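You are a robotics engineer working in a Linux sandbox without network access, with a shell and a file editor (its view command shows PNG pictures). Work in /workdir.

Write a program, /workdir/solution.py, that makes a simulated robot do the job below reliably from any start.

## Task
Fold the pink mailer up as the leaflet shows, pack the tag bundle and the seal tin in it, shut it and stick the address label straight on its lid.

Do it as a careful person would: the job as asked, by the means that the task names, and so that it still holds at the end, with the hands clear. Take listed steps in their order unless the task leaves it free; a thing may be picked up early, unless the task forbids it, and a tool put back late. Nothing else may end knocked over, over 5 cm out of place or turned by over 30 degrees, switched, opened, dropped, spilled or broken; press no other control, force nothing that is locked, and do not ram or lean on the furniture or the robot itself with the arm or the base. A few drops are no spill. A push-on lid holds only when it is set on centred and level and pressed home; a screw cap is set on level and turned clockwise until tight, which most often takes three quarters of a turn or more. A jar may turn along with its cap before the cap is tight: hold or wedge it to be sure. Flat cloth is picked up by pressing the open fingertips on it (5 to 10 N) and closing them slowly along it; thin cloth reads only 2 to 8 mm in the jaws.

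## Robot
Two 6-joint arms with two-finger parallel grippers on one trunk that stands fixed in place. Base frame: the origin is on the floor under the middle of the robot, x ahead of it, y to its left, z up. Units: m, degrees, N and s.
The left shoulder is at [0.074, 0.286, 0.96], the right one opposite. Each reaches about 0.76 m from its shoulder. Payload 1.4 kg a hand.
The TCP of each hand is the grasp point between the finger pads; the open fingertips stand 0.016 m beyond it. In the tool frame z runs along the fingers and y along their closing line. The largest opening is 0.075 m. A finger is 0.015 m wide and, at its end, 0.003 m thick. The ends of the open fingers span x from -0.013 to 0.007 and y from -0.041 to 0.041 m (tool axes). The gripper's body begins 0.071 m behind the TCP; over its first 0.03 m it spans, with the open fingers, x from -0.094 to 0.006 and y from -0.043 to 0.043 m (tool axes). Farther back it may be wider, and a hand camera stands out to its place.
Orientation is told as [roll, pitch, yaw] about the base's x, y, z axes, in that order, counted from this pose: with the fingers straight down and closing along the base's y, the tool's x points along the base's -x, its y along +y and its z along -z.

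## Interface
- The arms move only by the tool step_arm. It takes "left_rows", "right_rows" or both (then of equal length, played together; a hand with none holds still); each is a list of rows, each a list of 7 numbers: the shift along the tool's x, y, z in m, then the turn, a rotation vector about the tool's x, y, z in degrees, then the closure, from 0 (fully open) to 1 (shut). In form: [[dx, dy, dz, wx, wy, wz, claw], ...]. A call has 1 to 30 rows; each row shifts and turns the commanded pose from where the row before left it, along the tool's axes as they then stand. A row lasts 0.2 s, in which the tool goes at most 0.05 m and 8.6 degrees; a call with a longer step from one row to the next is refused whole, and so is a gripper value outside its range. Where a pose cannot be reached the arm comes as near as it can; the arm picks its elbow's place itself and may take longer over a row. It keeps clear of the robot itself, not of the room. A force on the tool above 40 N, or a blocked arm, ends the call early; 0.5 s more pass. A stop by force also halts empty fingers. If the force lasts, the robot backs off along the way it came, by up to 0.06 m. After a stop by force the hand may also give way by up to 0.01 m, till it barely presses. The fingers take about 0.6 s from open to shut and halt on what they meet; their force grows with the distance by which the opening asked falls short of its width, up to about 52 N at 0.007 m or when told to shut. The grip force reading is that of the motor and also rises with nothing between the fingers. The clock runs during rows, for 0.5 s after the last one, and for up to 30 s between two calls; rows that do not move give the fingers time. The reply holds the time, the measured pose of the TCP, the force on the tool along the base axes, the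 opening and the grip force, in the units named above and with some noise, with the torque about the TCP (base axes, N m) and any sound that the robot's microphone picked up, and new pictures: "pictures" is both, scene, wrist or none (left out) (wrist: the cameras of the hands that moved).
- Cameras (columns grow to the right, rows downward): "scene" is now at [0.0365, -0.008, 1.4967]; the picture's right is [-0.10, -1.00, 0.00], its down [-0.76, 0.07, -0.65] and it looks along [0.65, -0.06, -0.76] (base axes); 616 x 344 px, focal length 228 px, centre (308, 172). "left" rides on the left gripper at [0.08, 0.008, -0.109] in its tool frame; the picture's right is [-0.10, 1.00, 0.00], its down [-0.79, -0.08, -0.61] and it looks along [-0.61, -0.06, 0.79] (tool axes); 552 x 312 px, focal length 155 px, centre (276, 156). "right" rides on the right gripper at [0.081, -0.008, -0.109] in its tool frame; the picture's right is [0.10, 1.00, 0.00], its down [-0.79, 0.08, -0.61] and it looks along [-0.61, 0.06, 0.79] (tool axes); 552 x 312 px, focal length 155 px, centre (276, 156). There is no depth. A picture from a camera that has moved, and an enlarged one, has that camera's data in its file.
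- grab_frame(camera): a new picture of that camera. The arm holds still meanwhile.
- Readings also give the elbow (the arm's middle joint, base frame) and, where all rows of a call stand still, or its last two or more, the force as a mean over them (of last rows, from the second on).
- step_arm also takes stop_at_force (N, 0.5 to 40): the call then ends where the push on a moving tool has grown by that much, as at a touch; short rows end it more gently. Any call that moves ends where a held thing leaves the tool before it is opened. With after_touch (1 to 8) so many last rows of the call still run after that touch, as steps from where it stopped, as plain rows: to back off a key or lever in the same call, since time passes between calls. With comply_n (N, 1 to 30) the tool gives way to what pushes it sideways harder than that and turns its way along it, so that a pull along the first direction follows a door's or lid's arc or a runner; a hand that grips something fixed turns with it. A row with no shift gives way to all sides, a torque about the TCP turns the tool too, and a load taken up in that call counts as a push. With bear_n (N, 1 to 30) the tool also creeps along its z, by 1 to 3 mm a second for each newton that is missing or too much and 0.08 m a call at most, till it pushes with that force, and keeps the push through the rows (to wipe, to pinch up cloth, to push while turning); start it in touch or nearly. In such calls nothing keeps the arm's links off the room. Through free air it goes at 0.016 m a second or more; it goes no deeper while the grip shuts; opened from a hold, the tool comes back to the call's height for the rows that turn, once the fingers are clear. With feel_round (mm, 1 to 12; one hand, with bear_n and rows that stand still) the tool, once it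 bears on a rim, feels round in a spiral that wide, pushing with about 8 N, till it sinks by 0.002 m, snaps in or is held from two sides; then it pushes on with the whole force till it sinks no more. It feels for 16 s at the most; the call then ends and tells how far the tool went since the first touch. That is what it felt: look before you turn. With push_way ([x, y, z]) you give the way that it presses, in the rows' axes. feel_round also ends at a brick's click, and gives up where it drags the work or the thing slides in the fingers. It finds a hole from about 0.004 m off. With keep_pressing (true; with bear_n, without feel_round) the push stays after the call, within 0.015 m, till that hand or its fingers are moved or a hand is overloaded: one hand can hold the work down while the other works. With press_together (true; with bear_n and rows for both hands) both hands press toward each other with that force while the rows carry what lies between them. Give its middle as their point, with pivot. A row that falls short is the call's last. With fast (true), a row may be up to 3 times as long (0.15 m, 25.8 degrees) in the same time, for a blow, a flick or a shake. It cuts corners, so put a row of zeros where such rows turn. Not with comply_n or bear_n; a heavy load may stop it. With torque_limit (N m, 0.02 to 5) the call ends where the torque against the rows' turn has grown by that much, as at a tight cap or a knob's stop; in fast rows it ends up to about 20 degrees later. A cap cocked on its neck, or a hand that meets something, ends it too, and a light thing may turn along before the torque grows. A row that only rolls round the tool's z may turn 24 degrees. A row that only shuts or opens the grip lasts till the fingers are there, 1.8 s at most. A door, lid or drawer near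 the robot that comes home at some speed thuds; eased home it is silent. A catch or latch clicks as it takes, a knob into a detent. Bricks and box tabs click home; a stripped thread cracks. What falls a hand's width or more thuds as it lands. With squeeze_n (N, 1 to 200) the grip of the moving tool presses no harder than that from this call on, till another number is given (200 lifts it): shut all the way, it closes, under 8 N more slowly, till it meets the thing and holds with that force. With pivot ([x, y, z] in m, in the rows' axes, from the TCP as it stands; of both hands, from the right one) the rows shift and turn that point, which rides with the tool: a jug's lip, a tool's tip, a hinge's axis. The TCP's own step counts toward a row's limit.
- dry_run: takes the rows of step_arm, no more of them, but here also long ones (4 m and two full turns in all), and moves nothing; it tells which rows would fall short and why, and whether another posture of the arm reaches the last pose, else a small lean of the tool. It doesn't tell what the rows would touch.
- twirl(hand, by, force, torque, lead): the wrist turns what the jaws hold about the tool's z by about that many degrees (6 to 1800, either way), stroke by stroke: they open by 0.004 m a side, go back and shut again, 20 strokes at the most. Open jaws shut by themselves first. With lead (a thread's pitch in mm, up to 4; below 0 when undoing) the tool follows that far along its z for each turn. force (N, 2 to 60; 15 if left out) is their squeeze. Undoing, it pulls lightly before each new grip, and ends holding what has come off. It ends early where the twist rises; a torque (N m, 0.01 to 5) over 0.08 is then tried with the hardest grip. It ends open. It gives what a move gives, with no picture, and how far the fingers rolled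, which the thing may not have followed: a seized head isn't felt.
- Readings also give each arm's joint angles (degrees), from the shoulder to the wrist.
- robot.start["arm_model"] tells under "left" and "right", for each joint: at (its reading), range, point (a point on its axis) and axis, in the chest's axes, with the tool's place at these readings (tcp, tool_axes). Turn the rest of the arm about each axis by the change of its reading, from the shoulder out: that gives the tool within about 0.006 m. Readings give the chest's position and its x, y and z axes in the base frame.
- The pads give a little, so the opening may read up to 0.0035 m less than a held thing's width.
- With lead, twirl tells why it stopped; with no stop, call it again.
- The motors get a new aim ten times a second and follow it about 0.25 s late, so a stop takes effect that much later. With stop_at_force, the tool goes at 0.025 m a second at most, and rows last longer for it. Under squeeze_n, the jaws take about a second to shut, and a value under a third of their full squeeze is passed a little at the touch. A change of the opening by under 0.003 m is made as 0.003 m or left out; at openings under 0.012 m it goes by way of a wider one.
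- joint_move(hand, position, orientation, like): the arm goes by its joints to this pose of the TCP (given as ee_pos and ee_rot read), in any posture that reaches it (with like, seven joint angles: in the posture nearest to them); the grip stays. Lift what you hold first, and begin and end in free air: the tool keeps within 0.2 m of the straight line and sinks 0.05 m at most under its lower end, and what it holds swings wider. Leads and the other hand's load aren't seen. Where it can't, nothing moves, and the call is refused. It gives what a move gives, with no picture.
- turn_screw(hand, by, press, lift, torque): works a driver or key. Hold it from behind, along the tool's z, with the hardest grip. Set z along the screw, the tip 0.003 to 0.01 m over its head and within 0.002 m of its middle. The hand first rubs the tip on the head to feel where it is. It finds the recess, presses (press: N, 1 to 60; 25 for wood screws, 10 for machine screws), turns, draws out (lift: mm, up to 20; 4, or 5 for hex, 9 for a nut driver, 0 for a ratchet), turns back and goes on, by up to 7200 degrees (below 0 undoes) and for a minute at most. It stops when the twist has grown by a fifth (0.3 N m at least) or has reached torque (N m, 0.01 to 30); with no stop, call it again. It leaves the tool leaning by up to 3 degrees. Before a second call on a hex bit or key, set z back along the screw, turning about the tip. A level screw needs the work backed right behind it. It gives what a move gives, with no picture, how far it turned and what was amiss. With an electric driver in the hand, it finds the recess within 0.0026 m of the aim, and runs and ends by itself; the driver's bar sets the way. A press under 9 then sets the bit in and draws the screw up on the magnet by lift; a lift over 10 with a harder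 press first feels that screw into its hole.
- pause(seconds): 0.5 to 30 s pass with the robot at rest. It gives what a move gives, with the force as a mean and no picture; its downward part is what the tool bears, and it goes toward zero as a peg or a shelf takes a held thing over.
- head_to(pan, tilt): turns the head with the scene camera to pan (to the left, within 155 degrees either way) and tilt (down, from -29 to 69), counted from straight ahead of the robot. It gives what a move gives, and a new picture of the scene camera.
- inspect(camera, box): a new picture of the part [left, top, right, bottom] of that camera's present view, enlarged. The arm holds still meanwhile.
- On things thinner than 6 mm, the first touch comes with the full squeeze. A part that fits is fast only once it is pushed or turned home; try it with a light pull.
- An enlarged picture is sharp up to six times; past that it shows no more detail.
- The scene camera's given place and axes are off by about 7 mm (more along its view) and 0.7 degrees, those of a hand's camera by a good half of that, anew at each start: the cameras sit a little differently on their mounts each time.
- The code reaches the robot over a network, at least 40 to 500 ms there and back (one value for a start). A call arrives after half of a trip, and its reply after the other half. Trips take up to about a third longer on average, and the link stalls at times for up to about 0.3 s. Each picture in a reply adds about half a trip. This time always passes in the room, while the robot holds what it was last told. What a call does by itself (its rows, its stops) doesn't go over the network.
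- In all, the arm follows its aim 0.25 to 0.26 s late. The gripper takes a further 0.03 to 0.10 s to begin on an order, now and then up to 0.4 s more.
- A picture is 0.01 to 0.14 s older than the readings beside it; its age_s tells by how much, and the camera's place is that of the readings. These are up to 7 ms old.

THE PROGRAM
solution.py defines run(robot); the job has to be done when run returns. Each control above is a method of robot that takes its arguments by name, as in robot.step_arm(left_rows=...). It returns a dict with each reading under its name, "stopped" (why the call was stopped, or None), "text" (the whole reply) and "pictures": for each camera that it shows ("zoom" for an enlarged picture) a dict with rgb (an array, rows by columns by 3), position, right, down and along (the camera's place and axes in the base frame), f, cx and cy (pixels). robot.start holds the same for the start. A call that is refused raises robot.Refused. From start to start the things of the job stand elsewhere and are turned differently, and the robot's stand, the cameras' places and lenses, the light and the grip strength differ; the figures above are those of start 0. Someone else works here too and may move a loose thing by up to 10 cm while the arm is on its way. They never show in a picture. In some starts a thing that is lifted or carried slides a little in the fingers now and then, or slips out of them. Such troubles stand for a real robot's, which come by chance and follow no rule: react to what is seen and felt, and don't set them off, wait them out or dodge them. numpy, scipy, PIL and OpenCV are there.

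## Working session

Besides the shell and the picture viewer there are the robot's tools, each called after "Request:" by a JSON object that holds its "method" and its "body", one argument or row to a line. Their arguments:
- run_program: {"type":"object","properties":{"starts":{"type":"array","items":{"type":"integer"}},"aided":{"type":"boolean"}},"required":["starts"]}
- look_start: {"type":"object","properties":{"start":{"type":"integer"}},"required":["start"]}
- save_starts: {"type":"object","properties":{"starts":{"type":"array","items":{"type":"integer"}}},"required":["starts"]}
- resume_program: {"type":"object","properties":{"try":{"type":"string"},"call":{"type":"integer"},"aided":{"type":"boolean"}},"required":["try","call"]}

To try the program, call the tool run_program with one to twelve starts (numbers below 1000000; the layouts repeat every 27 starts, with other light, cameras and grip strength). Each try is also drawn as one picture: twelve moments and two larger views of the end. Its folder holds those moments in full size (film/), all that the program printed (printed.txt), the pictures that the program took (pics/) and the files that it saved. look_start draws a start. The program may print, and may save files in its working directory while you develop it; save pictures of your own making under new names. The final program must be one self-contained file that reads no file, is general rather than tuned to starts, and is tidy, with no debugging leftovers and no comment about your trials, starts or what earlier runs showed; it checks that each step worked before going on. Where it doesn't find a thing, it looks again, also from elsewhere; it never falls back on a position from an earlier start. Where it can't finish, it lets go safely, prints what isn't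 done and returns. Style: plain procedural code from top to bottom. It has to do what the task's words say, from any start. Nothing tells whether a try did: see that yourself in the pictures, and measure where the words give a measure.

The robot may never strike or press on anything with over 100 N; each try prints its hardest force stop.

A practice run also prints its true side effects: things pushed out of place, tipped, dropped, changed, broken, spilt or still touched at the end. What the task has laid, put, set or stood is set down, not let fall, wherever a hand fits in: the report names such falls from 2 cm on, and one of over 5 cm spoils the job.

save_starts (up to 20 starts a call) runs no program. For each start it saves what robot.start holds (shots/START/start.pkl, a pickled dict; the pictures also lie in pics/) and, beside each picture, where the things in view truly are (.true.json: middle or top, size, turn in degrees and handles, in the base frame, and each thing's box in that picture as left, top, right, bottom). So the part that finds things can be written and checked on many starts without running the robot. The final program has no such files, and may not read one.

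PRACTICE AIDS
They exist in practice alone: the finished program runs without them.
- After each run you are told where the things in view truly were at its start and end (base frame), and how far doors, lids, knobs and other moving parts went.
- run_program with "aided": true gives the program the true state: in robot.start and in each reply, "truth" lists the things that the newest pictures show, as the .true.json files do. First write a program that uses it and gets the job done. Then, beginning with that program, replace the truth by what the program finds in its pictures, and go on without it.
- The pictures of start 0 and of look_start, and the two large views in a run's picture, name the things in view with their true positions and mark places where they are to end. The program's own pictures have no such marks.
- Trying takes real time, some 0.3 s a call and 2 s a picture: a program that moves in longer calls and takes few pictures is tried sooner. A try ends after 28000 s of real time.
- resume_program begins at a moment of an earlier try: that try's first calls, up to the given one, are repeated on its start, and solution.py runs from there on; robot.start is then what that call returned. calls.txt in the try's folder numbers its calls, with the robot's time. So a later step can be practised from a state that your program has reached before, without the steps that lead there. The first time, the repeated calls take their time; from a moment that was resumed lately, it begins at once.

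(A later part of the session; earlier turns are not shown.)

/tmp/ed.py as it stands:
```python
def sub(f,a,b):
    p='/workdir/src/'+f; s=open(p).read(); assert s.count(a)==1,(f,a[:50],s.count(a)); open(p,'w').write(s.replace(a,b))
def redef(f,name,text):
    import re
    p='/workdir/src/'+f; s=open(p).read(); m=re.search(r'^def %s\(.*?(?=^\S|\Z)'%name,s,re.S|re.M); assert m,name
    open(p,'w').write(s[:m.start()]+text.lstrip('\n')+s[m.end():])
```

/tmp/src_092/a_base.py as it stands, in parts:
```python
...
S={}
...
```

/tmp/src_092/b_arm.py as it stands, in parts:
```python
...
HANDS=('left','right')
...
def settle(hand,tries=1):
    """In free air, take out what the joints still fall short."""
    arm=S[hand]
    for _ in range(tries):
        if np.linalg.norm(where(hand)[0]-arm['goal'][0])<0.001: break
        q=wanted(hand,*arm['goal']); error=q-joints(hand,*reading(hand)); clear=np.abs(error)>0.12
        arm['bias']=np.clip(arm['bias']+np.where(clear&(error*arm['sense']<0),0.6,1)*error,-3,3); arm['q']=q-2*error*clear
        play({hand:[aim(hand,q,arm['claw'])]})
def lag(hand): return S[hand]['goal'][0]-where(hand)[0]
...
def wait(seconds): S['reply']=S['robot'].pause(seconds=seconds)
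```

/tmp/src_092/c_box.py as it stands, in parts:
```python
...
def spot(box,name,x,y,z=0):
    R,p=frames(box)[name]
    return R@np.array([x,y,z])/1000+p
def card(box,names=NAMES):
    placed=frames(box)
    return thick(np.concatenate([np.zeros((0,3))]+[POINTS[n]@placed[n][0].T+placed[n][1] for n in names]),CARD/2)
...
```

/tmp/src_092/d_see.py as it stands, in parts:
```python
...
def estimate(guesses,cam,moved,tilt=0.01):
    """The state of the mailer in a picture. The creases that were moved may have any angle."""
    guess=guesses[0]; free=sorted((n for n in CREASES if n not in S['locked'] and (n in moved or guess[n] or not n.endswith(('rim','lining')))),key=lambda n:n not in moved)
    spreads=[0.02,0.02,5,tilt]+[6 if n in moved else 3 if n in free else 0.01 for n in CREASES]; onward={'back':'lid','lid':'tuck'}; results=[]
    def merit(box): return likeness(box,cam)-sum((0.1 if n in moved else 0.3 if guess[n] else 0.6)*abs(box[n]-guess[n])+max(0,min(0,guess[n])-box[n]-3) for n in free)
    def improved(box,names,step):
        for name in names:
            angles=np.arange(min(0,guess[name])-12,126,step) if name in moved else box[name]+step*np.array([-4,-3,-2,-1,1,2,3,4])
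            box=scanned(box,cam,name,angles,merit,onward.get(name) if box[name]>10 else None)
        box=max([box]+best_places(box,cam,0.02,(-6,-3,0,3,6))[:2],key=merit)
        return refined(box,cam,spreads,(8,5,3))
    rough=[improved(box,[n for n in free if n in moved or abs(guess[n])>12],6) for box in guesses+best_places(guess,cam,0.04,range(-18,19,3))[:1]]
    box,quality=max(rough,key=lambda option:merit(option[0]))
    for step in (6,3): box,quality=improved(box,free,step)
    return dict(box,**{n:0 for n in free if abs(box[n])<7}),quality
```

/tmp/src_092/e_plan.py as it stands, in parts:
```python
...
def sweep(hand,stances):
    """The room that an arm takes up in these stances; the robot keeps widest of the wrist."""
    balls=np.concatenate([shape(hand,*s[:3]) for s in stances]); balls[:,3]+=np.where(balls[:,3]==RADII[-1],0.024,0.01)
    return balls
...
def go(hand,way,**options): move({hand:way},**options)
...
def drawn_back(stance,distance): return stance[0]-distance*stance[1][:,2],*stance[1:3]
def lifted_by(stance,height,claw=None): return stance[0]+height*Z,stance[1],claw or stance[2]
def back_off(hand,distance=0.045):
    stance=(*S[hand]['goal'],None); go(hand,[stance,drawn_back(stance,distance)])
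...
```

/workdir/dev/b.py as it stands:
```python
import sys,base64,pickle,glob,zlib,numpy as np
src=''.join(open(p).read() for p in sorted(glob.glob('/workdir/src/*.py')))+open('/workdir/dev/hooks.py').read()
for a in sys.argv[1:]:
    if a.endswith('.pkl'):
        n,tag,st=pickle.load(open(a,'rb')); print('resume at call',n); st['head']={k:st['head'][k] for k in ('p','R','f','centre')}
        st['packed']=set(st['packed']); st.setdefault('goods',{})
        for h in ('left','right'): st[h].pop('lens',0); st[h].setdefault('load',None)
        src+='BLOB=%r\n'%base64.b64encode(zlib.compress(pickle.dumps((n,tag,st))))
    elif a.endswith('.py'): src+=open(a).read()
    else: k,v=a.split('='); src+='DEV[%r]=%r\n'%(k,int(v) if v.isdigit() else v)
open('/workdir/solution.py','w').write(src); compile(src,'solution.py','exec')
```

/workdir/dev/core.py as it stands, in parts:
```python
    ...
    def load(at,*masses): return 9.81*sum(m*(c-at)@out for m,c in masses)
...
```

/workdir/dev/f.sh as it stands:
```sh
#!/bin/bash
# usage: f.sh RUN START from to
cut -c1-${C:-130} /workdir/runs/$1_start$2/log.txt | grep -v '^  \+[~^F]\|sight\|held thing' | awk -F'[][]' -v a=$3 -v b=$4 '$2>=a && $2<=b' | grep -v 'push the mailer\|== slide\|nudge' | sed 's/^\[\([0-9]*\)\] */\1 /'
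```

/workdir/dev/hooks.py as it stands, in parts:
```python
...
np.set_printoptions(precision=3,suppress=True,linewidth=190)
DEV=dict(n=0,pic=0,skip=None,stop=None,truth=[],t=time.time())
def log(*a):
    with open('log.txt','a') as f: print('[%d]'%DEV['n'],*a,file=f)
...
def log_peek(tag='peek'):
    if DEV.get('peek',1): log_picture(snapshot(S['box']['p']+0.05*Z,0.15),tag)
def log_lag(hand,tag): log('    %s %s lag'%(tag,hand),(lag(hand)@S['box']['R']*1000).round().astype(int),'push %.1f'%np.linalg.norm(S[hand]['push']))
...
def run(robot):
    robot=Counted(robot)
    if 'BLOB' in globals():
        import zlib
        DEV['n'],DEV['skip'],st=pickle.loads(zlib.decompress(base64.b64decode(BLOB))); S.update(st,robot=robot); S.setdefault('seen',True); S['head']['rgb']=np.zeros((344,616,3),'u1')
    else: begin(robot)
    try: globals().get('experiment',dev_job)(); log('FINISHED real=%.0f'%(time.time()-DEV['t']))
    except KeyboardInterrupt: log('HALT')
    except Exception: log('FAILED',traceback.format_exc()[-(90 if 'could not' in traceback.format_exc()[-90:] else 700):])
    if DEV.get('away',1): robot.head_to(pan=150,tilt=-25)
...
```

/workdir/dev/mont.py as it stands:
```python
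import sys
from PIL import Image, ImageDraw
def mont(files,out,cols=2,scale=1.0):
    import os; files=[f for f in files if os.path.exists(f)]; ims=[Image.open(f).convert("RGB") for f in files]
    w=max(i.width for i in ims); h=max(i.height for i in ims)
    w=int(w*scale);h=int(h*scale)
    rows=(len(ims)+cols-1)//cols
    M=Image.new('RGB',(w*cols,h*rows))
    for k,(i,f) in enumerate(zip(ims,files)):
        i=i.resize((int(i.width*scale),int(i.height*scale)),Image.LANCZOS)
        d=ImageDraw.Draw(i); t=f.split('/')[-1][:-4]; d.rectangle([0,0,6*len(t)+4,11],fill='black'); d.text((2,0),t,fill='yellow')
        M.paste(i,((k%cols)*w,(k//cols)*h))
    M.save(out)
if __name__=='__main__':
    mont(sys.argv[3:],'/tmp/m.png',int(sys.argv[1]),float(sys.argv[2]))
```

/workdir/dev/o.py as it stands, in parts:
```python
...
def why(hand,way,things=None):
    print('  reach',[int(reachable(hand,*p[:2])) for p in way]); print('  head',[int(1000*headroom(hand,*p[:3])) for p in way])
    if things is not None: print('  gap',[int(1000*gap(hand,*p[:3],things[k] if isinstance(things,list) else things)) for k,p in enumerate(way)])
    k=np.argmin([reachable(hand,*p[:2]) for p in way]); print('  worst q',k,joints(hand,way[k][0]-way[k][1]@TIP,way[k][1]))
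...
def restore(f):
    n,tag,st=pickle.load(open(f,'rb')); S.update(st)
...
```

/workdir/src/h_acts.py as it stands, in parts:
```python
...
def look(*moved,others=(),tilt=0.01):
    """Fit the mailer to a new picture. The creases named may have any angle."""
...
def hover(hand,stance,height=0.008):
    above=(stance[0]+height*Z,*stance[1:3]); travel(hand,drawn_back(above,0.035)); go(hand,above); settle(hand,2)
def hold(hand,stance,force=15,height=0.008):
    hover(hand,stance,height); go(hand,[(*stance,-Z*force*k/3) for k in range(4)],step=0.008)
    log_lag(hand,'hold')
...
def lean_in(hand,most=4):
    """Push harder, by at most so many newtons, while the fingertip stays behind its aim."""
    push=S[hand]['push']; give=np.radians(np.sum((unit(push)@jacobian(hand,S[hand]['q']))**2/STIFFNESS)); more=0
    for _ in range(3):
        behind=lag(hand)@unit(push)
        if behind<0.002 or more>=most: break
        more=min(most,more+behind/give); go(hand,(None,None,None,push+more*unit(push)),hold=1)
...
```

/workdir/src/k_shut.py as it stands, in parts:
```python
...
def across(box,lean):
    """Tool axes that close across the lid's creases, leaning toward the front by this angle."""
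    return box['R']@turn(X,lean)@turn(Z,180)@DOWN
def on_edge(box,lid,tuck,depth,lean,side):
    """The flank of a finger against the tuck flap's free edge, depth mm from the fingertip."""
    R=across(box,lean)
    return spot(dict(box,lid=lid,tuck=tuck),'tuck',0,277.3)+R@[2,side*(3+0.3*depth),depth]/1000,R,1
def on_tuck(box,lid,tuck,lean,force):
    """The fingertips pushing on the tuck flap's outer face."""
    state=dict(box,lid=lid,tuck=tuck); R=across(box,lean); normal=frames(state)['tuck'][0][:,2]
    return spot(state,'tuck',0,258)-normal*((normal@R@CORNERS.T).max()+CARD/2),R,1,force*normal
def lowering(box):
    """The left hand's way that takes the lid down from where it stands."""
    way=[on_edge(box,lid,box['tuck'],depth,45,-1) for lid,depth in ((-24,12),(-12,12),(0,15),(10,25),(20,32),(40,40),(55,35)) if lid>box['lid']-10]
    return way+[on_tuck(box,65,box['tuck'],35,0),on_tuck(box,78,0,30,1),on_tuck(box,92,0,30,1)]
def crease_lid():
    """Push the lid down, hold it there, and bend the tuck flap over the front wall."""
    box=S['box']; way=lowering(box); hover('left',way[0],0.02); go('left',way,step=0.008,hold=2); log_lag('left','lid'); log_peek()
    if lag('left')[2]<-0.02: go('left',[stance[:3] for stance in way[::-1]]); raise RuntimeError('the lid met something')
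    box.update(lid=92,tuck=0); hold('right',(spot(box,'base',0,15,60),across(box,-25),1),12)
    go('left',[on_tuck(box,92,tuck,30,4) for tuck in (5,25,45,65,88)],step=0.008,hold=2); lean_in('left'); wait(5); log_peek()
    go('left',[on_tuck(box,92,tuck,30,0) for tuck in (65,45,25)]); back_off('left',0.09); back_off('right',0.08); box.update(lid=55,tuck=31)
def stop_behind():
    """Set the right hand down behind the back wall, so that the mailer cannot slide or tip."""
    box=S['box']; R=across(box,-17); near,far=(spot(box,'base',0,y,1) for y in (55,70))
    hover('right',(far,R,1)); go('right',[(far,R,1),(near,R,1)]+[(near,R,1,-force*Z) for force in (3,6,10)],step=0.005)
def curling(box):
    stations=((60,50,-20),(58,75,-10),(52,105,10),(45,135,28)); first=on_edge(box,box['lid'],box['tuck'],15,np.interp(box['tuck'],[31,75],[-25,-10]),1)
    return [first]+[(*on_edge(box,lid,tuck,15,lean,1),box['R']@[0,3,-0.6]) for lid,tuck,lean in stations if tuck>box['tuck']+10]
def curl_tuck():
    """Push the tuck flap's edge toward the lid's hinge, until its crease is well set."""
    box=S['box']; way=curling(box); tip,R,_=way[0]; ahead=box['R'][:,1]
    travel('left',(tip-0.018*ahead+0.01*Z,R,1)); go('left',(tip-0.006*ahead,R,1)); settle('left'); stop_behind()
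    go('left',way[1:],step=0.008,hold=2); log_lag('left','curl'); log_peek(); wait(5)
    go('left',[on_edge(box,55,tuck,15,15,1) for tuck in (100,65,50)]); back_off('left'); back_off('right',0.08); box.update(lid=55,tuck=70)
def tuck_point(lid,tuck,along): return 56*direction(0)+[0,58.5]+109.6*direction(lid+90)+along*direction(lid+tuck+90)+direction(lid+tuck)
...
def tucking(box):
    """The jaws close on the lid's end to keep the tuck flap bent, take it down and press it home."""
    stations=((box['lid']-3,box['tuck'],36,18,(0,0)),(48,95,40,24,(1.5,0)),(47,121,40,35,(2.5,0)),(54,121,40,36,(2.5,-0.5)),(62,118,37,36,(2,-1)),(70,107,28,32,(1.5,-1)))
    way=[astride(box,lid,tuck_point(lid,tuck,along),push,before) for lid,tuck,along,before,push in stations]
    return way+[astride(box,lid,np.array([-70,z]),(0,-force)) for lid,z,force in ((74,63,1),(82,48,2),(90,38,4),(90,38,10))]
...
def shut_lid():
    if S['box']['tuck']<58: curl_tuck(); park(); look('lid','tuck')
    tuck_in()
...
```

```bash
cd /workdir; cat runs/082_start0/log.txt | cut -c1-150 | tail -42; grep -A42 "#### curl" runs/090_start1/log.txt | cut -c1-150 | sed 's/ \(RFE\|LFE\|RBE\|LBE\) [0-9]*//g'; python3 - <<'P'
import pickle
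for f in ['runs/088_start9/look587.pkl','runs/093_start16/look567.pkl']:
    d=pickle.load(open(f,'rb'))
    print(f)
    for t in d['truth']:
        if 'mailer' in t['name'] or 'tin' in t['name'] or 'tag' in t['name']: print('  ',{k:v for k,v in t.items() if k not in ('box','size')})
P
```

```text
[539]     tuck left lag [-1  3  5] push 2.2
[540]     peek T(388 121 751 174 t0)  front 91 back 90 lid 69 tuck 114 RW 90 RR 88 RG 100 LW 90 LR 90 LL 90
[541]     tuck left lag [-1 -2  2] push 1.8
[542]     peek T(388 121 751 174 t0)  front 91 back 90 lid 71 tuck 114 RW 90 RR 88 RG 100 LW 90 LR 90 LL 90
[543]     tuck left lag [-4 -1  6] push 1.0
[544]     peek T(389 125 751 175 t0)  front 90 back 90 lid 78 tuck 100 RW 90 RR 88 RG 100 LW 90 LR 90 LL 90
[545]     tuck left lag [-2 -2  5] push 2.0
[546]     peek T(389 125 751 175 t0)  front 90 back 90 lid 85 tuck 94 RW 90 RR 88 RG 100 LW 90 LR 90 LL 90
[547]     tuck left lag [-2  1  3] push 4.0
[548]     peek T(389 126 751 175 t0)  front 90 back 91 lid 92 tuck 88 RW 90 RR 88 RG 100 LW 90 LR 90 LL 90
[549]     tuck left lag [-2  1  4] push 10.0
[550]     peek T(389 126 751 175 t0)  front 90 back 91 lid 92 tuck 88 RW 90 RR 88 RG 100 LW 90 LR 90 LL 90
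[555]   look (393 129 176 t0) 0.72 T(389 125 751 175 t0)  lid 92 tuck 88 RG 100/115 LG ?/102
[555] #### label  t=1200 real=118
[556]   sight address label [393. 162. 809.] 87 0.01 (array([ 464., -262.,  834.]), -18.0, 0)
[556] == stick the label on
[557]   sight address label [ 472. -253.  834.] -17 1.50 (array([ 464., -262.,  834.]), -18.0, 0)
[560]   sight address label [ 471. -262.  834.] -17 1.47 (array([ 464., -262.,  834.]), -18.0, 0)
[561] label here 0.8 there inf None
[561] take the label cost 0.8
[561] pinch right [-20   0   1] [ 0.581  0.771 -0.259]
[567]   sight address label [ 469. -263.  834.] -15 1.35 (array([ 464., -262.,  834.]), -18.0, 0)
[571]     pinch right lag [-3 -1  3] push 0.0
[572] opening 0.0
[573]     pinch T(389 125 751 175 t0)  front 90 back 91 tuck 88 RR 88
[575]   look (393 129 176 t0) 0.69 T(389 125 751 175 t0)  lid ?/94 tuck 88 RG 100/115 LG ?/102
[575] lay the label cost 0.6
[575] pin the label down cost 0.0
[581]   LABEL held [20. -6. 91.] yaw -1.0 tilt 25 [0.823, 0.862]
[582]     lay right lag [ 1  1 -2] push 0.0
[583]   LABEL laid [17. -3. 62.] yaw -1.0 tilt 5 [0.806, 0.82]
[588]     hold left lag [1 0 0] push 10.0
[594]   look (393 129 176 t0) 0.72 T(389 125 751 175 t0)  lid 92 tuck 88 RG 100/115 LG ?/102
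[595]   sight address label [375. 133. 809.] -4 1.09 (array([372., 129., 809.]), -6.0, 2)
[595] #### press  t=1270 real=230
[596]   sight address label [375. 133. 809.] -4 1.09 (array([372., 129., 809.]), -6.0, 2)
[596] press the label on cost 0.0
[608]   look (393 129 176 t0) 0.69 T(389 125 751 175 t0)  lid 91 tuck 88/93 RG 100/115 LG ?/103
[609]   sight address label [375. 134. 809.] -4 1.10 (array([372., 129., 808.]), -6.0, 2)
[609] askew 0.8617680136011927
[610]   LABEL end [17. -3. 57.] yaw -1.0 tilt 2 [0.806, 0.81]
[610] FINISHED real=280
[721] #### curl  t=1427 real=2349
[721] == tuck the lid in
[730]     curl left lag [-1 -5  2] push 3.1
[731]     peek T(389 131 751 177 t0)  front 84 back 91 lid 47 tuck 141 RR 78 RL 101 RG 88 LR 85 LG 91
[738] poor look 0.57 T(388 137 751 176 t0)  lid 51/56 tuck 83/77 RG 88 LG ?/98
[739]   look (392 136 176 t0) 0.70 T(388 137 751 176 t0)  lid 51 tuck 83 RG 88 LG ?/98
[748]     tuck left lag [ 0 -4  1] push 1.5
[749]     peek T(388 135 751 175 t0)  front 84 back 91 lid 54 tuck 97 RW 90 RL 101 RG 88 LL 94 LG 91
[750]     tuck left lag [ 0 -3  1] push 2.5
[751]     peek T(388 135 751 175 t0)  front 84 back 91 lid 56 tuck 132 RR 78 RL 101 RG 88 LL 94 LG 91
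[752]     tuck left lag [-1 -5  1] push 2.5
[753]     peek T(388 135 751 175 t0)  front 84 back 91 lid 58 tuck 130 RR 78 RL 101 RG 88 LR 85 LG 91
[754]     tuck left lag [-1 -5  3] push 2.2
[755]     peek T(388 135 751 175 t0)  front 84 back 91 lid 64 tuck 125 RR 78 RG 88 LR 85 LG 91
[756]     tuck left lag [-2 -7  2] push 1.8
[757]     peek T(388 137 751 176 t0)  front 84 back 91 lid 68 tuck 124 RR 78 RG 88 LR 85 LG 91
[758]     tuck left lag [-1 -2  5] push 1.0
[759]     peek T(388 142 751 176 t0)  front 84 back 91 lid 74 tuck 98 RR 78 RG 89 LR 85 LG 91
[760]     tuck left lag [ 1 -2 -2] push 2.0
[761]     peek T(389 143 751 176 t0)  front 84 back 91 lid 78 tuck 96 RR 78 RG 89 LG 91
[762]     tuck left lag [  1  -1 -11] push 4.0
[763]     peek T(389 143 751 176 t0)  front 84 back 91 lid 78 tuck 96 RR 78 RG 89 LG 91
[764]     tuck left lag [  1   0 -10] push 10.0
[765]     peek T(389 143 751 176 t0)  front 83 back 91 lid 79 tuck 96 RR 78 RG 89 LG 91
[770] poor look 0.55 T(389 144 751 177 t0)  lid 79 tuck 96/76 RG 89/108 LG ?/98
[771]   look (395 143 177 t0) 0.61 T(389 144 751 177 t0)  lid 79 tuck 96/80 RG 89/106 LG ?/98
[771] == tuck the lid in
[780]     tuck left lag [-1 -5  0] push 1.5
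[781]     peek T(389 142 751 177 t0)  front 84 back 91 lid 66 tuck 98 RW 90 RL 101 RG 88 LL 94 LG 91
[782]     tuck left lag [-1 10 -2] push 2.5
[783]     peek T(388 142 751 177 t0)  front 84 back 91 lid 67 tuck 98 RW 90 RL 101 RG 88 LL 94 LG 91
[784]     tuck left lag [-2 10  2] push 2.5
[785]     peek T(388 142 751 177 t0)  front 84 back 91 lid 75 tuck 98 RR 78 RL 101 RG 89 LR 85 LG 91
[786]     tuck left lag [-2  8  3] push 2.2
[787]     peek T(388 142 751 177 t0)  front 84 back 91 lid 81 tuck 96 RR 78 RL 101 RG 89 LR 85 LG 91
[788]     tuck left lag [-2  3  2] push 1.8
[789]     peek T(388 142 751 178 t0)  front 84 back 91 lid 83 tuck 94 RR 78 RG 89 LR 85 LG 91
[790]     tuck left lag [-2 -1  0] push 1.0
[791]     peek T(390 146 751 178 t0)  front 84 back 91 lid 72 tuck 98 RR 78 RG 88 LR 85 LG 91
[792]     tuck left lag [-2 -1  2] push 2.0
[793]     peek T(390 146 751 179 t0)  front 84 back 91 lid 82 tuck 95 RR 78 RG 89 LG 91
[794]     tuck left lag [-2  2  3] push 4.0
[795]     peek T(390 146 751 179 t0)  front 84 back 91 lid 91 tuck 89 RR 78 RG 89 LG 91
runs/088_start9/look587.pkl
   {'name': 'pink mailer', 'centre': [0.392, 0.134, 0.751], 'yaw': 179.0, 'tilt': 0, 'foot_top_z': [0.75, 0.752]}
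   {'name': 'tag bundle', 'centre': [0.427, 0.136, 0.761], 'yaw': -84.0, 'tilt': 0, 'foot_top_z': [0.752, 0.769]}
   {'name': 'pink mailer inside', 'top': [0.392, 0.13, 0.752], 'yaw': 179.0}
   {'name': 'seal tin', 'centre': [0.36, 0.136, 0.76], 'yaw': -74.0, 'tilt': 0, 'foot_top_z': [0.752, 0.769]}
   {'name': 'pink mailer front wall', 'centre': [0.393, 0.19, 0.78], 'moves': 'turns', 'axis': [1.0, -0.02, 0.0], 'pivot': [0.393, 0.19, 0.751], 'now': 89.2, 'shut_open': [90.0, 0.0]}
   {'name': 'pink mailer right front ear', 'centre': [0.309, 0.167, 0.779], 'handles': [[0.309, 0.148, 0.775]], 'moves': 'turns', 'axis': [0.0, 0.01, 1.0], 'pivot': [0.31, 0.192, 0.78], 'now': 89.5, 'shut_open': [90.0, 0.0]}
   {'name': 'pink mailer tuck flap', 'centre': [0.393, 0.188, 0.779], 'handles': [[0.393, 0.188, 0.761]], 'moves': 'turns', 'axis': [-1.0, 0.02, 0.0], 'pivot': [0.393, 0.189, 0.805], 'now': 88.7, 'shut_open': [90.0, 0.0]}
   {'name': 'pink mailer right wall top', 'centre': [0.309, 0.135, 0.809], 'moves': 'turns', 'axis': [0.02, 1.0, 0.0], 'pivot': [0.306, 0.136, 0.809], 'now': 87.7, 'shut_open': [90.0, 0.0]}
   {'name': 'pink mailer right lid wing', 'centre': [0.314, 0.136, 0.785], 'handles': [[0.314, 0.147, 0.764]], 'moves': 'turns', 'axis': [-0.02, -1.0, 0.04], 'pivot': [0.315, 0.135, 0.807], 'now': 88.8, 'shut_open': [90.0, 0.0]}
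   {'name': 'pink mailer right outer wall', 'centre': [0.306, 0.136, 0.78], 'moves': 'turns', 'axis': [0.02, 1.0, 0.0], 'pivot': [0.307, 0.136, 0.751], 'now': 89.6, 'shut_open': [90.0, 0.0]}
   {'name': 'pink mailer right inner wall', 'centre': [0.311, 0.135, 0.781], 'handles': [[0.311, 0.135, 0.76]], 'moves': 'turns', 'axis': [0.02, 1.0, 0.0], 'pivot': [0.311, 0.135, 0.809], 'now': 92.2, 'shut_open': [90.0, 0.0]}
   {'name': 'pink mailer lid', 'centre': [0.392, 0.134, 0.807], 'moves': 'turns', 'axis': [-1.0, 0.02, 0.0], 'pivot': [0.391, 0.079, 0.809], 'now': 90.9, 'shut_open': [90.0, 0.0]}
   {'name': 'pink mailer left front ear', 'centre': [0.477, 0.164, 0.779], 'handles': [[0.476, 0.145, 0.775]], 'moves': 'turns', 'axis': [0.0, -0.01, -1.0], 'pivot': [0.477, 0.189, 0.78], 'now': 89.5, 'shut_open': [90.0, 0.0]}
runs/093_start16/look567.pkl
   {'name': 'pink mailer', 'centre': [0.378, 0.134, 0.751], 'yaw': -179.0, 'tilt': 0, 'foot_top_z': [0.75, 0.752]}
   {'name': 'tag bundle', 'centre': [0.414, 0.136, 0.761], 'yaw': 102.0, 'tilt': 0, 'foot_top_z': [0.752, 0.769]}
   {'name': 'pink mailer inside', 'top': [0.378, 0.13, 0.752], 'yaw': -179.0}
   {'name': 'seal tin', 'centre': [0.348, 0.132, 0.76], 'yaw': 53.0, 'tilt': 0, 'foot_top_z': [0.752, 0.769]}
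   {'name': 'pink mailer tuck flap', 'centre': [0.378, 0.188, 0.799], 'handles': [[0.378, 0.188, 0.781]], 'moves': 'turns', 'axis': [-1.0, -0.01, 0.0], 'pivot': [0.378, 0.188, 0.825], 'now': 97.4, 'shut_open': [90.0, 0.0]}
   {'name': 'pink mailer front wall', 'centre': [0.378, 0.191, 0.78], 'moves': 'turns', 'axis': [1.0, 0.01, 0.0], 'pivot': [0.378, 0.19, 0.751], 'now': 89.4, 'shut_open': [90.0, 0.0]}
   {'name': 'pink mailer right front ear', 'centre': [0.294, 0.165, 0.779], 'handles': [[0.294, 0.146, 0.775]], 'moves': 'turns', 'axis': [0.0, 0.01, 1.0], 'pivot': [0.294, 0.19, 0.78], 'now': 89.5, 'shut_open': [90.0, 0.0]}
   {'name': 'pink mailer right wall top', 'centre': [0.294, 0.133, 0.809], 'moves': 'turns', 'axis': [-0.01, 1.0, 0.0], 'pivot': [0.292, 0.133, 0.809], 'now': 90.7, 'shut_open': [90.0, 0.0]}
   {'name': 'pink mailer right lid wing', 'centre': [0.3, 0.138, 0.796], 'handles': [[0.3, 0.152, 0.777]], 'moves': 'turns', 'axis': [0.01, -0.99, -0.15], 'pivot': [0.301, 0.132, 0.817], 'now': 89.6, 'shut_open': [90.0, 0.0]}
   {'name': 'pink mailer lid', 'centre': [0.378, 0.134, 0.817], 'moves': 'turns', 'axis': [-1.0, -0.01, 0.0], 'pivot': [0.379, 0.079, 0.809], 'now': 80.7, 'shut_open': [90.0, 0.0]}
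   {'name': 'pink mailer right outer wall', 'centre': [0.292, 0.133, 0.78], 'moves': 'turns', 'axis': [-0.01, 1.0, 0.0], 'pivot': [0.292, 0.133, 0.751], 'now': 89.6, 'shut_open': [90.0, 0.0]}
   {'name': 'pink mailer right inner wall', 'centre': [0.297, 0.133, 0.78], 'handles': [[0.297, 0.133, 0.76]], 'moves': 'turns', 'axis': [-0.01, 1.0, 0.0], 'pivot': [0.297, 0.133, 0.809], 'now': 89.1, 'shut_open': [90.0, 0.0]}
```

View /workdir/runs/062_start0/v353_01_leaf.jpg

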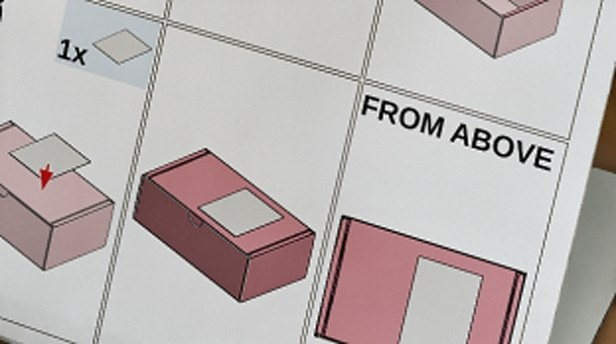

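```bash
cd /workdir; cat dev/ed.py; head -16 runs/082_start0/log.txt | cut -c1-130; python3 dev/mont.py 3 0.8 $(ls runs/093_start15/v5[4-9]* | head -6); C=150 dev/f.sh 093 15 486 600 | sed 's/ \(RFE\|LFE\|RBE\|LBE\|RR\|LR\|RL\|LL\) [0-9]*//g'
```

```text
def sub(f,a,b):
    p='/workdir/src/'+f; s=open(p).read(); assert s.count(a)==1,(f,a[:50],s.count(a)); open(p,'w').write(s.replace(a,b))
def redef(f,name,text):
    import re
    p='/workdir/src/'+f; s=open(p).read(); m=re.search(r'^def %s\(.*?(?=^\S|\Z)'%name,s,re.S|re.M); assert m,name
    open(p,'w').write(s[:m.start()]+text.lstrip('\n')+s[m.end():])
[508] #### curl  t=1114 real=0
[508] == tuck the lid in
[517]     curl left lag [ 3 20  7] push 3.1
[518]     peek T(388 120 751 174 t0)  front 91 back 90 lid 52 tuck 114 RW 90 RR 88 RG 100 LW 90 LL 90
[525]   look (392 124 175 t0) 0.69 T(388 120 751 174 t0)  lid 55 tuck 67/63 RG 100 LG ?/102
[533]     tuck left lag [ 0 -1  2] push 1.5
[534]     peek T(388 121 751 174 t0)  front 91 back 90 lid 54 tuck 97 RW 90 RR 88 RG 100 LW 90 LL 90
[535]     tuck left lag [0 6 2] push 2.5
[536]     peek T(388 121 751 174 t0)  front 91 back 90 lid 55 tuck 114 RW 90 RR 88 RG 100 LW 90 LL 90
[537]     tuck left lag [-1  5  4] push 2.5
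[538]     peek T(388 121 751 174 t0)  front 91 back 90 lid 62 tuck 114 RW 90 RR 88 RG 100 LW 90 LL 90
[539]     tuck left lag [-1  3  5] push 2.2
[540]     peek T(388 121 751 174 t0)  front 91 back 90 lid 69 tuck 114 RW 90 RR 88 RG 100 LW 90 LR 90 LL 90
[541]     tuck left lag [-1 -2  2] push 1.8
[542]     peek T(388 121 751 174 t0)  front 91 back 90 lid 71 tuck 114 RW 90 RR 88 RG 100 LW 90 LR 90 LL 90
[543]     tuck left lag [-4 -1  6] push 1.0
486 look (394 143 -86 t0) 0.79 T(400 136 751 -88 t0)  lid -24/-20 LG 87
486 #### wright  t=1048 real=1794
486 == fold the right wing
486 hold the mailer cost 0.2
486 fold the right wing cost 0.2
490 grip left front [-0.02  -0.088  0.   ] opening 0.0012
496 bend right lag [  3 -13   0] push 2.9
497 peek T(397 136 752 -88 t1)  front 90 back 90 lid -4 RG 9 LW 90
504 look (391 142 -87 t0) 0.80 T(396 135 751 -89 t0)  lid -6/0 RG ?/11 LG 87
504 == fold the right wing
504 hold the mailer cost 5.1
504 fold the right wing cost 0.2
508 grip left front [-0.02  -0.088  0.   ] opening 0.0012
514 bend right lag [  1 -12  -4] push 2.9
515 peek T(394 134 751 -89 t0)  front 89 back 88 lid -18 RG 141 LW 90
522 look (389 141 -87 t0) 0.81 T(394 134 751 -89 t0)  lid -10/0 RG ?/87 LG 87
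522 #### turn  t=1142 real=2005
522 == move the mailer into place
522 move the mailer cost 3.9
526 grip right front [-0.025 -0.088  0.   ] opening 0.0015
533 look (390 137 -144 t0) 0.81 T(396 129 751 -146 t0)  RG ?/85 LG 87
533 == move the mailer into place
533 move the mailer cost 0.1
537 grip left front [-0.025 -0.088  0.   ] opening 0.0015
543 look (390 132 176 t0) 0.77 T(396 126 751 174 t0)  RG 82 LG ?/92
543 #### lid  t=1191 real=2075
543 == crease the lid
547 lid left lag [-1  1  4] push 1.0
548 peek T(396 126 751 174 t0)  front 89 back 89 RW 90 LW 90
553 hold right lag [ -9 -17  38] push 12.0
559 peek T(377 130 751 173 t0)  front 91 back 91 lid 13 LW 90 LG 87
565 poor look 0.45 T(381 167 751 176 t0)  tuck -0/43 RG 82/71 LG ?/85
567 look (348 173 178 t0) 0.44 T(381 167 751 176 t0)  tuck -0/43 RG 82/73 LG ?/91
567 == crease the lid
573 lid left lag [0 1 2] push 1.0
574 peek T(381 167 751 176 t0)  front 91 back 91 RW 90 RG 82 LW 90
579 hold right lag [-12 -25  55] push 12.0
582 peek T(374 166 751 176 t0)  front 91 back 91 lid 21 RW 90 RG 82
588 poor look 0.15 T(374 201 751 179 t0)  lid 4/14 tuck -0/69 RG 82/93 LG 87/91
590 look (340 206 -180 t0) 0.44 T(374 201 751 179 t0)  lid 4/0 tuck -0/68 RG 82/73 LG 87/91
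590 FAILED              ^^^^^^^^^^^^^^^^^^^^^^^^^^^^^^^^^^^^^
```

View /tmp/m.png

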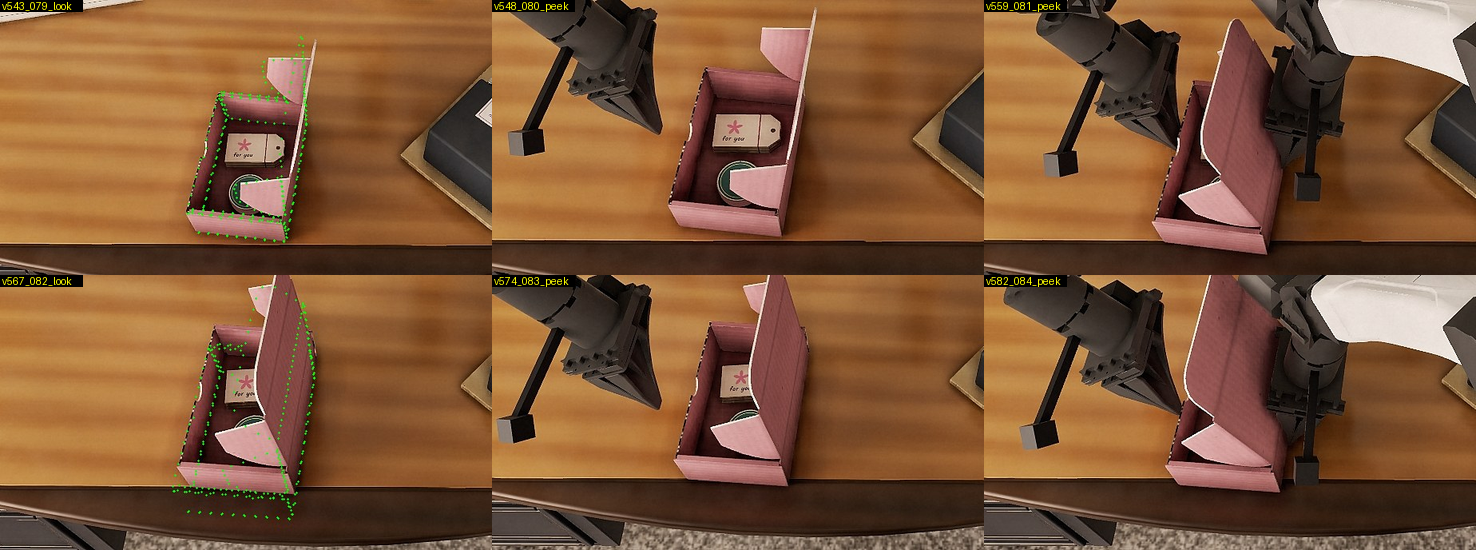

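```bash
cd /workdir; cp -r src /tmp/src_093; python3 - <<'P'
exec(open('/workdir/dev/ed.py').read())
sub('d_see.py',"    return dict(box,**{n:0 for n in free if abs(box[n])<7}),quality","    return dict(box,**{n:0 for n in free if abs(box[n])<7 and (n!='lid' or box['back']<66)}),quality")
redef('k_shut.py','lowering','''
def lowering(box):
    """The left hand's way that takes the lid half way down, by the tuck flap's edge."""
    stations=((-30,12),(-15,12),(0,15),(10,25),(20,32),(40,40),(55,35),(62,32))
    return [on_edge(box,lid,box['tuck'],depth,45,-1) for lid,depth in stations if lid>min(box['lid'],50)-24]
''')
redef('k_shut.py','crease_lid','''
def crease_lid():
    """Take the lid down, hold it there, and bend the tuck flap over the front wall."""
    box=S['box']; way=lowering(box); hover('left',way[0],0.02); go('left',way,step=0.008,hold=2); log_lag('left','lid')
    S['box']=dict(box,lid=60); look('lid',others=[box]); box=S['box']; S['maybe']=[dict(box)]
    if box['lid']<40: raise RuntimeError('the finger missed the lid')
    pressing=spot(box,'base',0,12,60),across(box,-25),1; hold('right',pressing,12,0.05); log_peek()
    if lag('right')[2]<-0.005: raise RuntimeError('the lid met something')
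    box.update(lid=92,tuck=0); go('left',[lifted_by(on_tuck(box,92,0,30,0),0.015)]); settle('left')
    go('left',[on_tuck(box,92,tuck,30,4) for tuck in (5,25,45,65,88)],step=0.008,hold=2); lean_in('left'); wait(5); log_peek()
    go('left',[on_tuck(box,92,tuck,30,0) for tuck in (65,45,25)]); back_off('left',0.09); back_off('right',0.08); box.update(lid=55,tuck=31)
''')
sub('k_shut.py',"stations=((60,50,-20),(58,75,-10),(52,105,10),(45,135,28))","stations=((60,50,-20),(58,75,-10),(54,95,3),(52,108,12))")
sub('k_shut.py',"for tuck in (100,65,50)]); back_off('left'); back_off('right',0.08); box.update(lid=55,tuck=70)","for tuck in (80,55,45)]); back_off('left'); back_off('right',0.08); box.update(lid=55,tuck=62)")
sub('k_shut.py',"(48,95,40,24,(1.5,0)),(47,121,40,35,(2.5,0)),(54,121,40,36,(2.5,-0.5)),(62,118,37,36,(2,-1))","(48,95,40,24,(1.5,0)),(47,114,40,35,(2.5,0)),(54,114,40,36,(2.5,-0.5)),(62,113,37,36,(2,-1))")
sub('k_shut.py',"if S['box']['tuck']<58:","if S['box']['tuck']<50:")
s=open('dev/b.py').read()
s=s.replace("src+='BLOB=%r\\n'%base64.b64encode(zlib.compress(pickle.dumps((n,tag,st))))","src+='BLOBS.append(%r)\\n'%base64.b64encode(zlib.compress(pickle.dumps((n,tag,st))))").replace("print('resume at call',n)","print(a.split('/')[1],'resume at call',n)")
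open('dev/b.py','w').write(s)
s=open('dev/hooks.py').read()
s=s.replace("    if 'BLOB' in globals():\n        import zlib\n        DEV['n'],DEV['skip'],st=pickle.loads(zlib.decompress(base64.b64decode(BLOB)));","    if BLOBS:\n        import zlib\n        DEV['n'],DEV['skip'],st=min((pickle.loads(zlib.decompress(base64.b64decode(b))) for b in BLOBS),key=lambda b:abs(b[2]['reply'].get('t',0)-robot.start.get('t',0))+sum(np.abs(np.subtract(b[2]['reply'][h+'_joint angles'],robot.start.get(h+'_joint angles',0))).sum() for h in HANDS)*('left_joint angles' in robot.start)); log('resumed',st['reply'].get('t'),robot.start.get('t'));")
s=s.replace("DEV=dict(n=0","BLOBS=[]\nDEV=dict(n=0")
open('dev/hooks.py','w').write(s)
P
python3 - <<'P'
exec(open('/workdir/dev/o.py').read())
for st in (0,7,15,16):
    restore('/workdir/runs/093_start%d/mark_lid.pkl'%st); box=S['box']; print(st,S['reply'].get('t'),box['lid'],list(S['reply'].keys())[:8] if st==0 else '')
    way=lowering(box); way=[drawn_back(lifted_by(way[0],0.02),0.035)]+way; why('left',way)
    b=dict(box,lid=60); pr=spot(box,'base',0,12,60),across(box,-25),1
    why('right',[drawn_back(lifted_by(pr,0.05),0.035),lifted_by(pr,0.05),pr],[np.r_[card(b),sweep('left',way[-1:])]]*2+[sweep('left',way[-1:])])
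P
python3 dev/b.py once=2 runs/093_start{0,7,15,16}/mark_lid.pkl
```

```text
0 1148.9 -10.28814139734073 ['stopped', 'text', 't', 'left_ee_pos', 'left_ee_rot', 'left_ft_force', 'left_torque', 'left_finger_gap']
  reach [32, 44, 37, 31, 30, 29, 28, 28, 28]
  head [224, 187, 203, 209, 205, 198, 179, 163, 154]
  worst q 7 [  0.777  31.144   1.186  62.877 -44.762   7.374]
  reach [24, 24, 33]
  head [170, 150, 106]
  gap [49, 18, 41]
  worst q 0 [ 40.699  46.193 -32.365  57.878  17.34   47.964]
7 1339.2 -10.634961524198971 
  reach [33, 44, 37, 32, 31, 30, 29, 29, 30]
  head [224, 188, 203, 209, 205, 198, 178, 161, 154]
  worst q 7 [  0.792  30.39    2.347  61.705 -44.827   6.288]
  reach [23, 24, 32]
  head [170, 150, 106]
  gap [49, 18, 41]
  worst q 0 [ 40.576  46.592 -33.092  58.479  17.625  47.055]
15 1190.6 0 
  reach [24, 37, 31, 30, 29, 28, 28, 28]
  head [239, 201, 208, 203, 197, 177, 161, 153]
  worst q 0 [-18.412  23.957 -13.992  66.468 -43.331 -19.376]
  reach [25, 25, 33]
  head [168, 147, 106]
  gap [49, 18, 41]
  worst q 0 [ 41.051  45.87  -31.788  57.522  17.231  48.31 ]
16 1109.4 0 
  reach [25, 38, 32, 31, 30, 29, 29, 30]
  head [239, 201, 207, 203, 196, 176, 160, 152]
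  worst q 0 [-18.715  23.799 -13.714  65.593 -43.132 -20.476]
  reach [25, 25, 34]
  head [168, 148, 106]
  gap [49, 18, 41]
  worst q 0 [ 40.775  45.767 -31.631  57.705  17.482  47.514]
093_start0 resume at call 517
093_start7 resume at call 663
093_start15 resume at call 543
093_start16 resume at call 495
```

```bash
cd /workdir; python3 - <<'P'
exec(open('/workdir/dev/ed.py').read())
sub('k_shut.py',",(55,35),(62,32))",",(55,35))")
sub('k_shut.py',"S['box']=dict(box,lid=60); look","S['box']=dict(box,lid=55); look")
sub('k_shut.py',"hold('right',pressing,12,0.05)","hold('right',pressing,12,0.06)")
P
python3 dev/b.py once=2 runs/093_start{0,7,15,16}/mark_lid.pkl
```

```text
093_start0 resume at call 517
093_start7 resume at call 663
093_start15 resume at call 543
093_start16 resume at call 495
```

Request:
{"method": "resume_program", "body": {
  "try": "093_start16",
  "call": 495,
  "aided": true
}}

```text
start 16: the program ran to its end; ended at 1385 s after 139 calls; force stops 1, the hardest at 40 N; side effects: swap label is still touched; picture: runs/094_start16/film.png
truly, at the start (base frame, m): pink mailer middle [0.445, 0.118, 0.751], turned -119.0 degrees; tag bundle middle [0.495, -0.273, 0.768], turned 144.0 degrees; pink mailer inside top [0.448, 0.116, 0.752], turned -119.0 degrees; seal tin middle [0.54, -0.211, 0.767], turned 144.0 degrees; address label middle [0.442, -0.347, 0.834], turned 144.0 degrees; pink mailer right front ear middle [0.319, 0.064, 0.751], turned to -0.0 degrees (shut 90.0, open 0.0); pink mailer right wall top middle [0.373, -0.01, 0.751], turned to 0.0 degrees (shut 90.0, open 0.0); pink mailer right inner wall middle [0.358, -0.037, 0.751], turned to 0.0 degrees (shut 90.0, open 0.0); pink mailer right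 outer wall middle [0.389, 0.017, 0.751], turned to -0.0 degrees (shut 90.0, open 0.0); label feeder middle [0.419, -0.38, 0.796], turned 144.0 degrees; pink mailer front wall middle [0.371, 0.159, 0.751], turned to 0.0 degrees (shut 90.0, open 0.0); pink mailer right back ear middle [0.465, -0.017, 0.751], turned to 0.0 degrees (shut 90.0, open 0.0); pink mailer back wall middle [0.519, 0.076, 0.751], turned to -0.0 degrees (shut 90.0, open 0.0); pink mailer left front ear middle [0.425, 0.253, 0.751], turned to -0.0 degrees (shut 90.0, open 0.0); swap goods board middle [0.469, -0.31, 0.754], turned 144.0 degrees; pink mailer left outer wall middle [0.501, 0.218, 0.751], turned to -0.0 degrees (shut 90.0, open 0.0)
truly, at the end (base frame, m): address label middle [0.423, 0.119, 0.809], turned 150.0 degrees; pink mailer lid middle [0.451, 0.14, 0.807], turned to 91.5 degrees (shut 90.0, open 0.0); pink mailer back wall middle [0.441, 0.086, 0.78], turned to 90.7 degrees (shut 90.0, open 0.0); pink mailer right wall top middle [0.368, 0.155, 0.809], turned to 90.7 degrees (shut 90.0, open 0.0); pink mailer right lid wing middle [0.374, 0.154, 0.785], turned to 89.4 degrees (shut 90.0, open 0.0); pink mailer right outer wall middle [0.366, 0.155, 0.78], turned to 89.6 degrees (shut 90.0, open 0.0); pink mailer tuck flap middle [0.46, 0.194, 0.779], turned to 88.1 degrees (shut 90.0, open 0.0); pink mailer front wall middle [0.461, 0.196, 0.78], turned to 89.6 degrees (shut 90.0, open 0.0); pink mailer left wall top middle [0.533, 0.126, 0.809], turned to 89.8 degrees (shut 90.0, open 0.0); pink mailer left lid wing middle [0.528, 0.128, 0.785], turned to 88.4 degrees (shut 90.0, open 0.0); pink mailer left inner wall middle [0.531, 0.127, 0.781], turned to 90.1 degrees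 (shut 90.0, open 0.0); pink mailer left outer wall middle [0.536, 0.126, 0.78], turned to 89.6 degrees (shut 90.0, open 0.0); label feeder middle [0.419, -0.38, 0.796], turned 144.0 degrees; swap goods board middle [0.469, -0.31, 0.754], turned 144.0 degrees; memo block middle [0.86, 0.148, 0.785], turned -90.0 degrees; note tray middle [0.86, 0.11, 0.777], turned -90.0 degrees
truly, parts that move: pink mailer right front ear turns from 90 (shut) to 0 (open) degrees: -0 at the start, -0 to 151.7 on the way, 89.5 at the end; pink mailer right wall top turns from 90 (shut) to 0 (open) degrees: 0 at the start, -0.2 to 104.2 on the way, 90.7 at the end; pink mailer right inner wall turns from 90 (shut) to 0 (open) degrees: 0 at the start, 0 to 94.9 on the way, 89.1 at the end; pink mailer right outer wall turns from 90 (shut) to 0 (open) degrees: -0 at the start, -0.2 to 90.5 on the way, 89.6 at the end; pink mailer front wall turns from 90 (shut) to 0 (open) degrees: 0 at the start, -6.3 to 91.5 on the way, 89.6 at the end; pink mailer right back ear turns from 90 (shut) to 0 (open) degrees: 0 at the start, -19.5 to 149.6 on the way, 89.5 at the end; pink mailer back wall turns from 90 (shut) to 0 (open) degrees: -0 at the start, -1.4 to 149.1 on the way, 90.7 at the end; pink mailer left front ear turns from 90 (shut) to 0 (open) degrees: -0 at the start, -0 to 145.6 on the way, 89.5 at the end
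```

Request:
{"method": "resume_program", "body": {
  "try": "093_start15",
  "call": 543,
  "aided": true
}}

```text
start 15: the program ran to its end; ended at 1272 s after 53 calls; force stops 0; side effects: swap box flap is still touched; picture: runs/095_start15/film.png
truly, at the start (base frame, m): pink mailer middle [0.342, 0.173, 0.751], turned -91.0 degrees; tag bundle middle [0.515, -0.269, 0.768], turned 47.0 degrees; pink mailer inside top [0.346, 0.173, 0.752], turned -91.0 degrees; seal tin middle [0.571, -0.322, 0.767], turned 47.0 degrees; address label middle [0.448, -0.208, 0.834], turned 47.0 degrees; pink mailer right front ear middle [0.256, 0.067, 0.751], turned to -0.0 degrees (shut 90.0, open 0.0); pink mailer right outer wall middle [0.34, 0.058, 0.751], turned to 0.0 degrees (shut 90.0, open 0.0); pink mailer front wall middle [0.257, 0.175, 0.751], turned to -0.0 degrees (shut 90.0, open 0.0); pink mailer right wall top middle [0.339, 0.027, 0.751], turned to 0.0 degrees (shut 90.0, open 0.0); pink mailer right inner wall middle [0.338, -0.004, 0.751], turned to 0.0 degrees (shut 90.0, open 0.0); pink mailer right back ear middle [0.423, 0.063, 0.751], turned to 0.0 degrees (shut 90.0, open 0.0); pink mailer back wall middle [0.427, 0.171, 0.751], turned to -0.0 degrees (shut 90.0, open 0.0); pink mailer left front ear middle [0.261, 0.283, 0.751], turned to -0.0 degrees (shut 90.0, open 0.0); pink mailer left outer wall middle [0.344, 0.288, 0.751], turned to -0.0 degrees (shut 90.0, open 0.0); pink mailer right lid wing middle [0.511, 0.07, 0.751], turned to 0.0 degrees (shut 90.0, open 0.0); pink mailer left wall top middle [0.345, 0.319, 0.751], turned to 0.0 degrees (shut 90.0, open 0.0)
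truly, at the end (base frame, m): pink mailer middle [0.398, 0.118, 0.751], turned 169.0 degrees; tag bundle middle [0.427, 0.13, 0.761], turned -101.0 degrees; pink mailer inside top [0.397, 0.114, 0.752], turned 169.0 degrees; seal tin middle [0.371, 0.154, 0.761], turned 36.0 degrees; address label middle [0.448, -0.208, 0.834], turned 47.0 degrees; pink mailer tuck flap middle [0.391, 0.081, 0.939], turned to 38.5 degrees (shut 90.0, open 0.0); pink mailer lid middle [0.387, 0.064, 0.864], turned to 1.5 degrees (shut 90.0, open 0.0); pink mailer back wall middle [0.387, 0.063, 0.78], turned to 89.6 degrees (shut 90.0, open 0.0); pink mailer right lid wing middle [0.312, 0.101, 0.865], turned to 81.9 degrees (shut 90.0, open 0.0); pink mailer right back ear middle [0.31, 0.104, 0.779], turned to 89.5 degrees (shut 90.0, open 0.0); pink mailer left back ear middle [0.474, 0.071, 0.779], turned to 89.5 degrees (shut 90.0, open 0.0); pink mailer right wall top middle [0.316, 0.135, 0.809], turned to 96.9 degrees (shut 90.0, open 0.0); pink mailer left wall top middle [0.48, 0.102, 0.809], turned to 91.2 degrees (shut 90.0, open 0.0); pink mailer right inner wall middle [0.318, 0.134, 0.78], turned to 83.3 degrees (shut 90.0, open 0.0); pink mailer left inner wall middle [0.478, 0.102, 0.78], turned to 88.8 degrees (shut 90.0, open 0.0); pink mailer right outer wall middle [0.314, 0.135, 0.78], turned to 89.6 degrees (shut 90.0, open 0.0)
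truly, parts that move: pink mailer right front ear turns from 90 (shut) to 0 (open) degrees: -0 at the start, -0 to 146.8 on the way, 89.5 at the end; pink mailer right outer wall turns from 90 (shut) to 0 (open) degrees: 0 at the start, -0.3 to 90.5 on the way, 89.6 at the end; pink mailer front wall turns from 90 (shut) to 0 (open) degrees: -0 at the start, -7.8 to 89.6 on the way, 89.4 at the end; pink mailer right wall top turns from 90 (shut) to 0 (open) degrees: 0 at the start, -0.1 to 104.2 on the way, 96.9 at the end; pink mailer right inner wall turns from 90 (shut) to 0 (open) degrees: 0 at the start, 0 to 103.8 on the way, 83.3 at the end; pink mailer right back ear turns from 90 (shut) to 0 (open) degrees: 0 at the start, -21.4 to 154.5 on the way, 89.5 at the end; pink mailer back wall turns from 90 (shut) to 0 (open) degrees: -0 at the start, -0.8 to 149.7 on the way, 89.6 at the end; pink mailer left front ear turns from 90 (shut) to 0 (open) degrees: -0 at the start, -0 to 154.5 on the way, 89.5 at the end
While trying to crease the lid, the finger missed the lid.
While trying to crease the lid, the finger missed the lid.
While trying to tuck the lid in, the arms were stopped: out of reach.
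While letting go, the arms were stopped: out of reach.
While letting go, the arms were stopped: out of reach.
While letting go, the arms were stopped: out of reach.
While letting go, the arms were stopped: out of reach.
While letting go, the arms were stopped: out of reach.
While letting go, the arms were stopped: out of reach.
While trying to tuck the lid in, the arms were stopped: out of reach.
While letting go, the arms were stopped: out of reach.
While letting go, the arms were stopped: out of reach.
While letting go, the arms were stopped: out of reach.
While letting go, the arms were stopped: out of reach.
While letting go, the arms were stopped: out of reach.
While letting go, the arms were stopped: out of reach.
```

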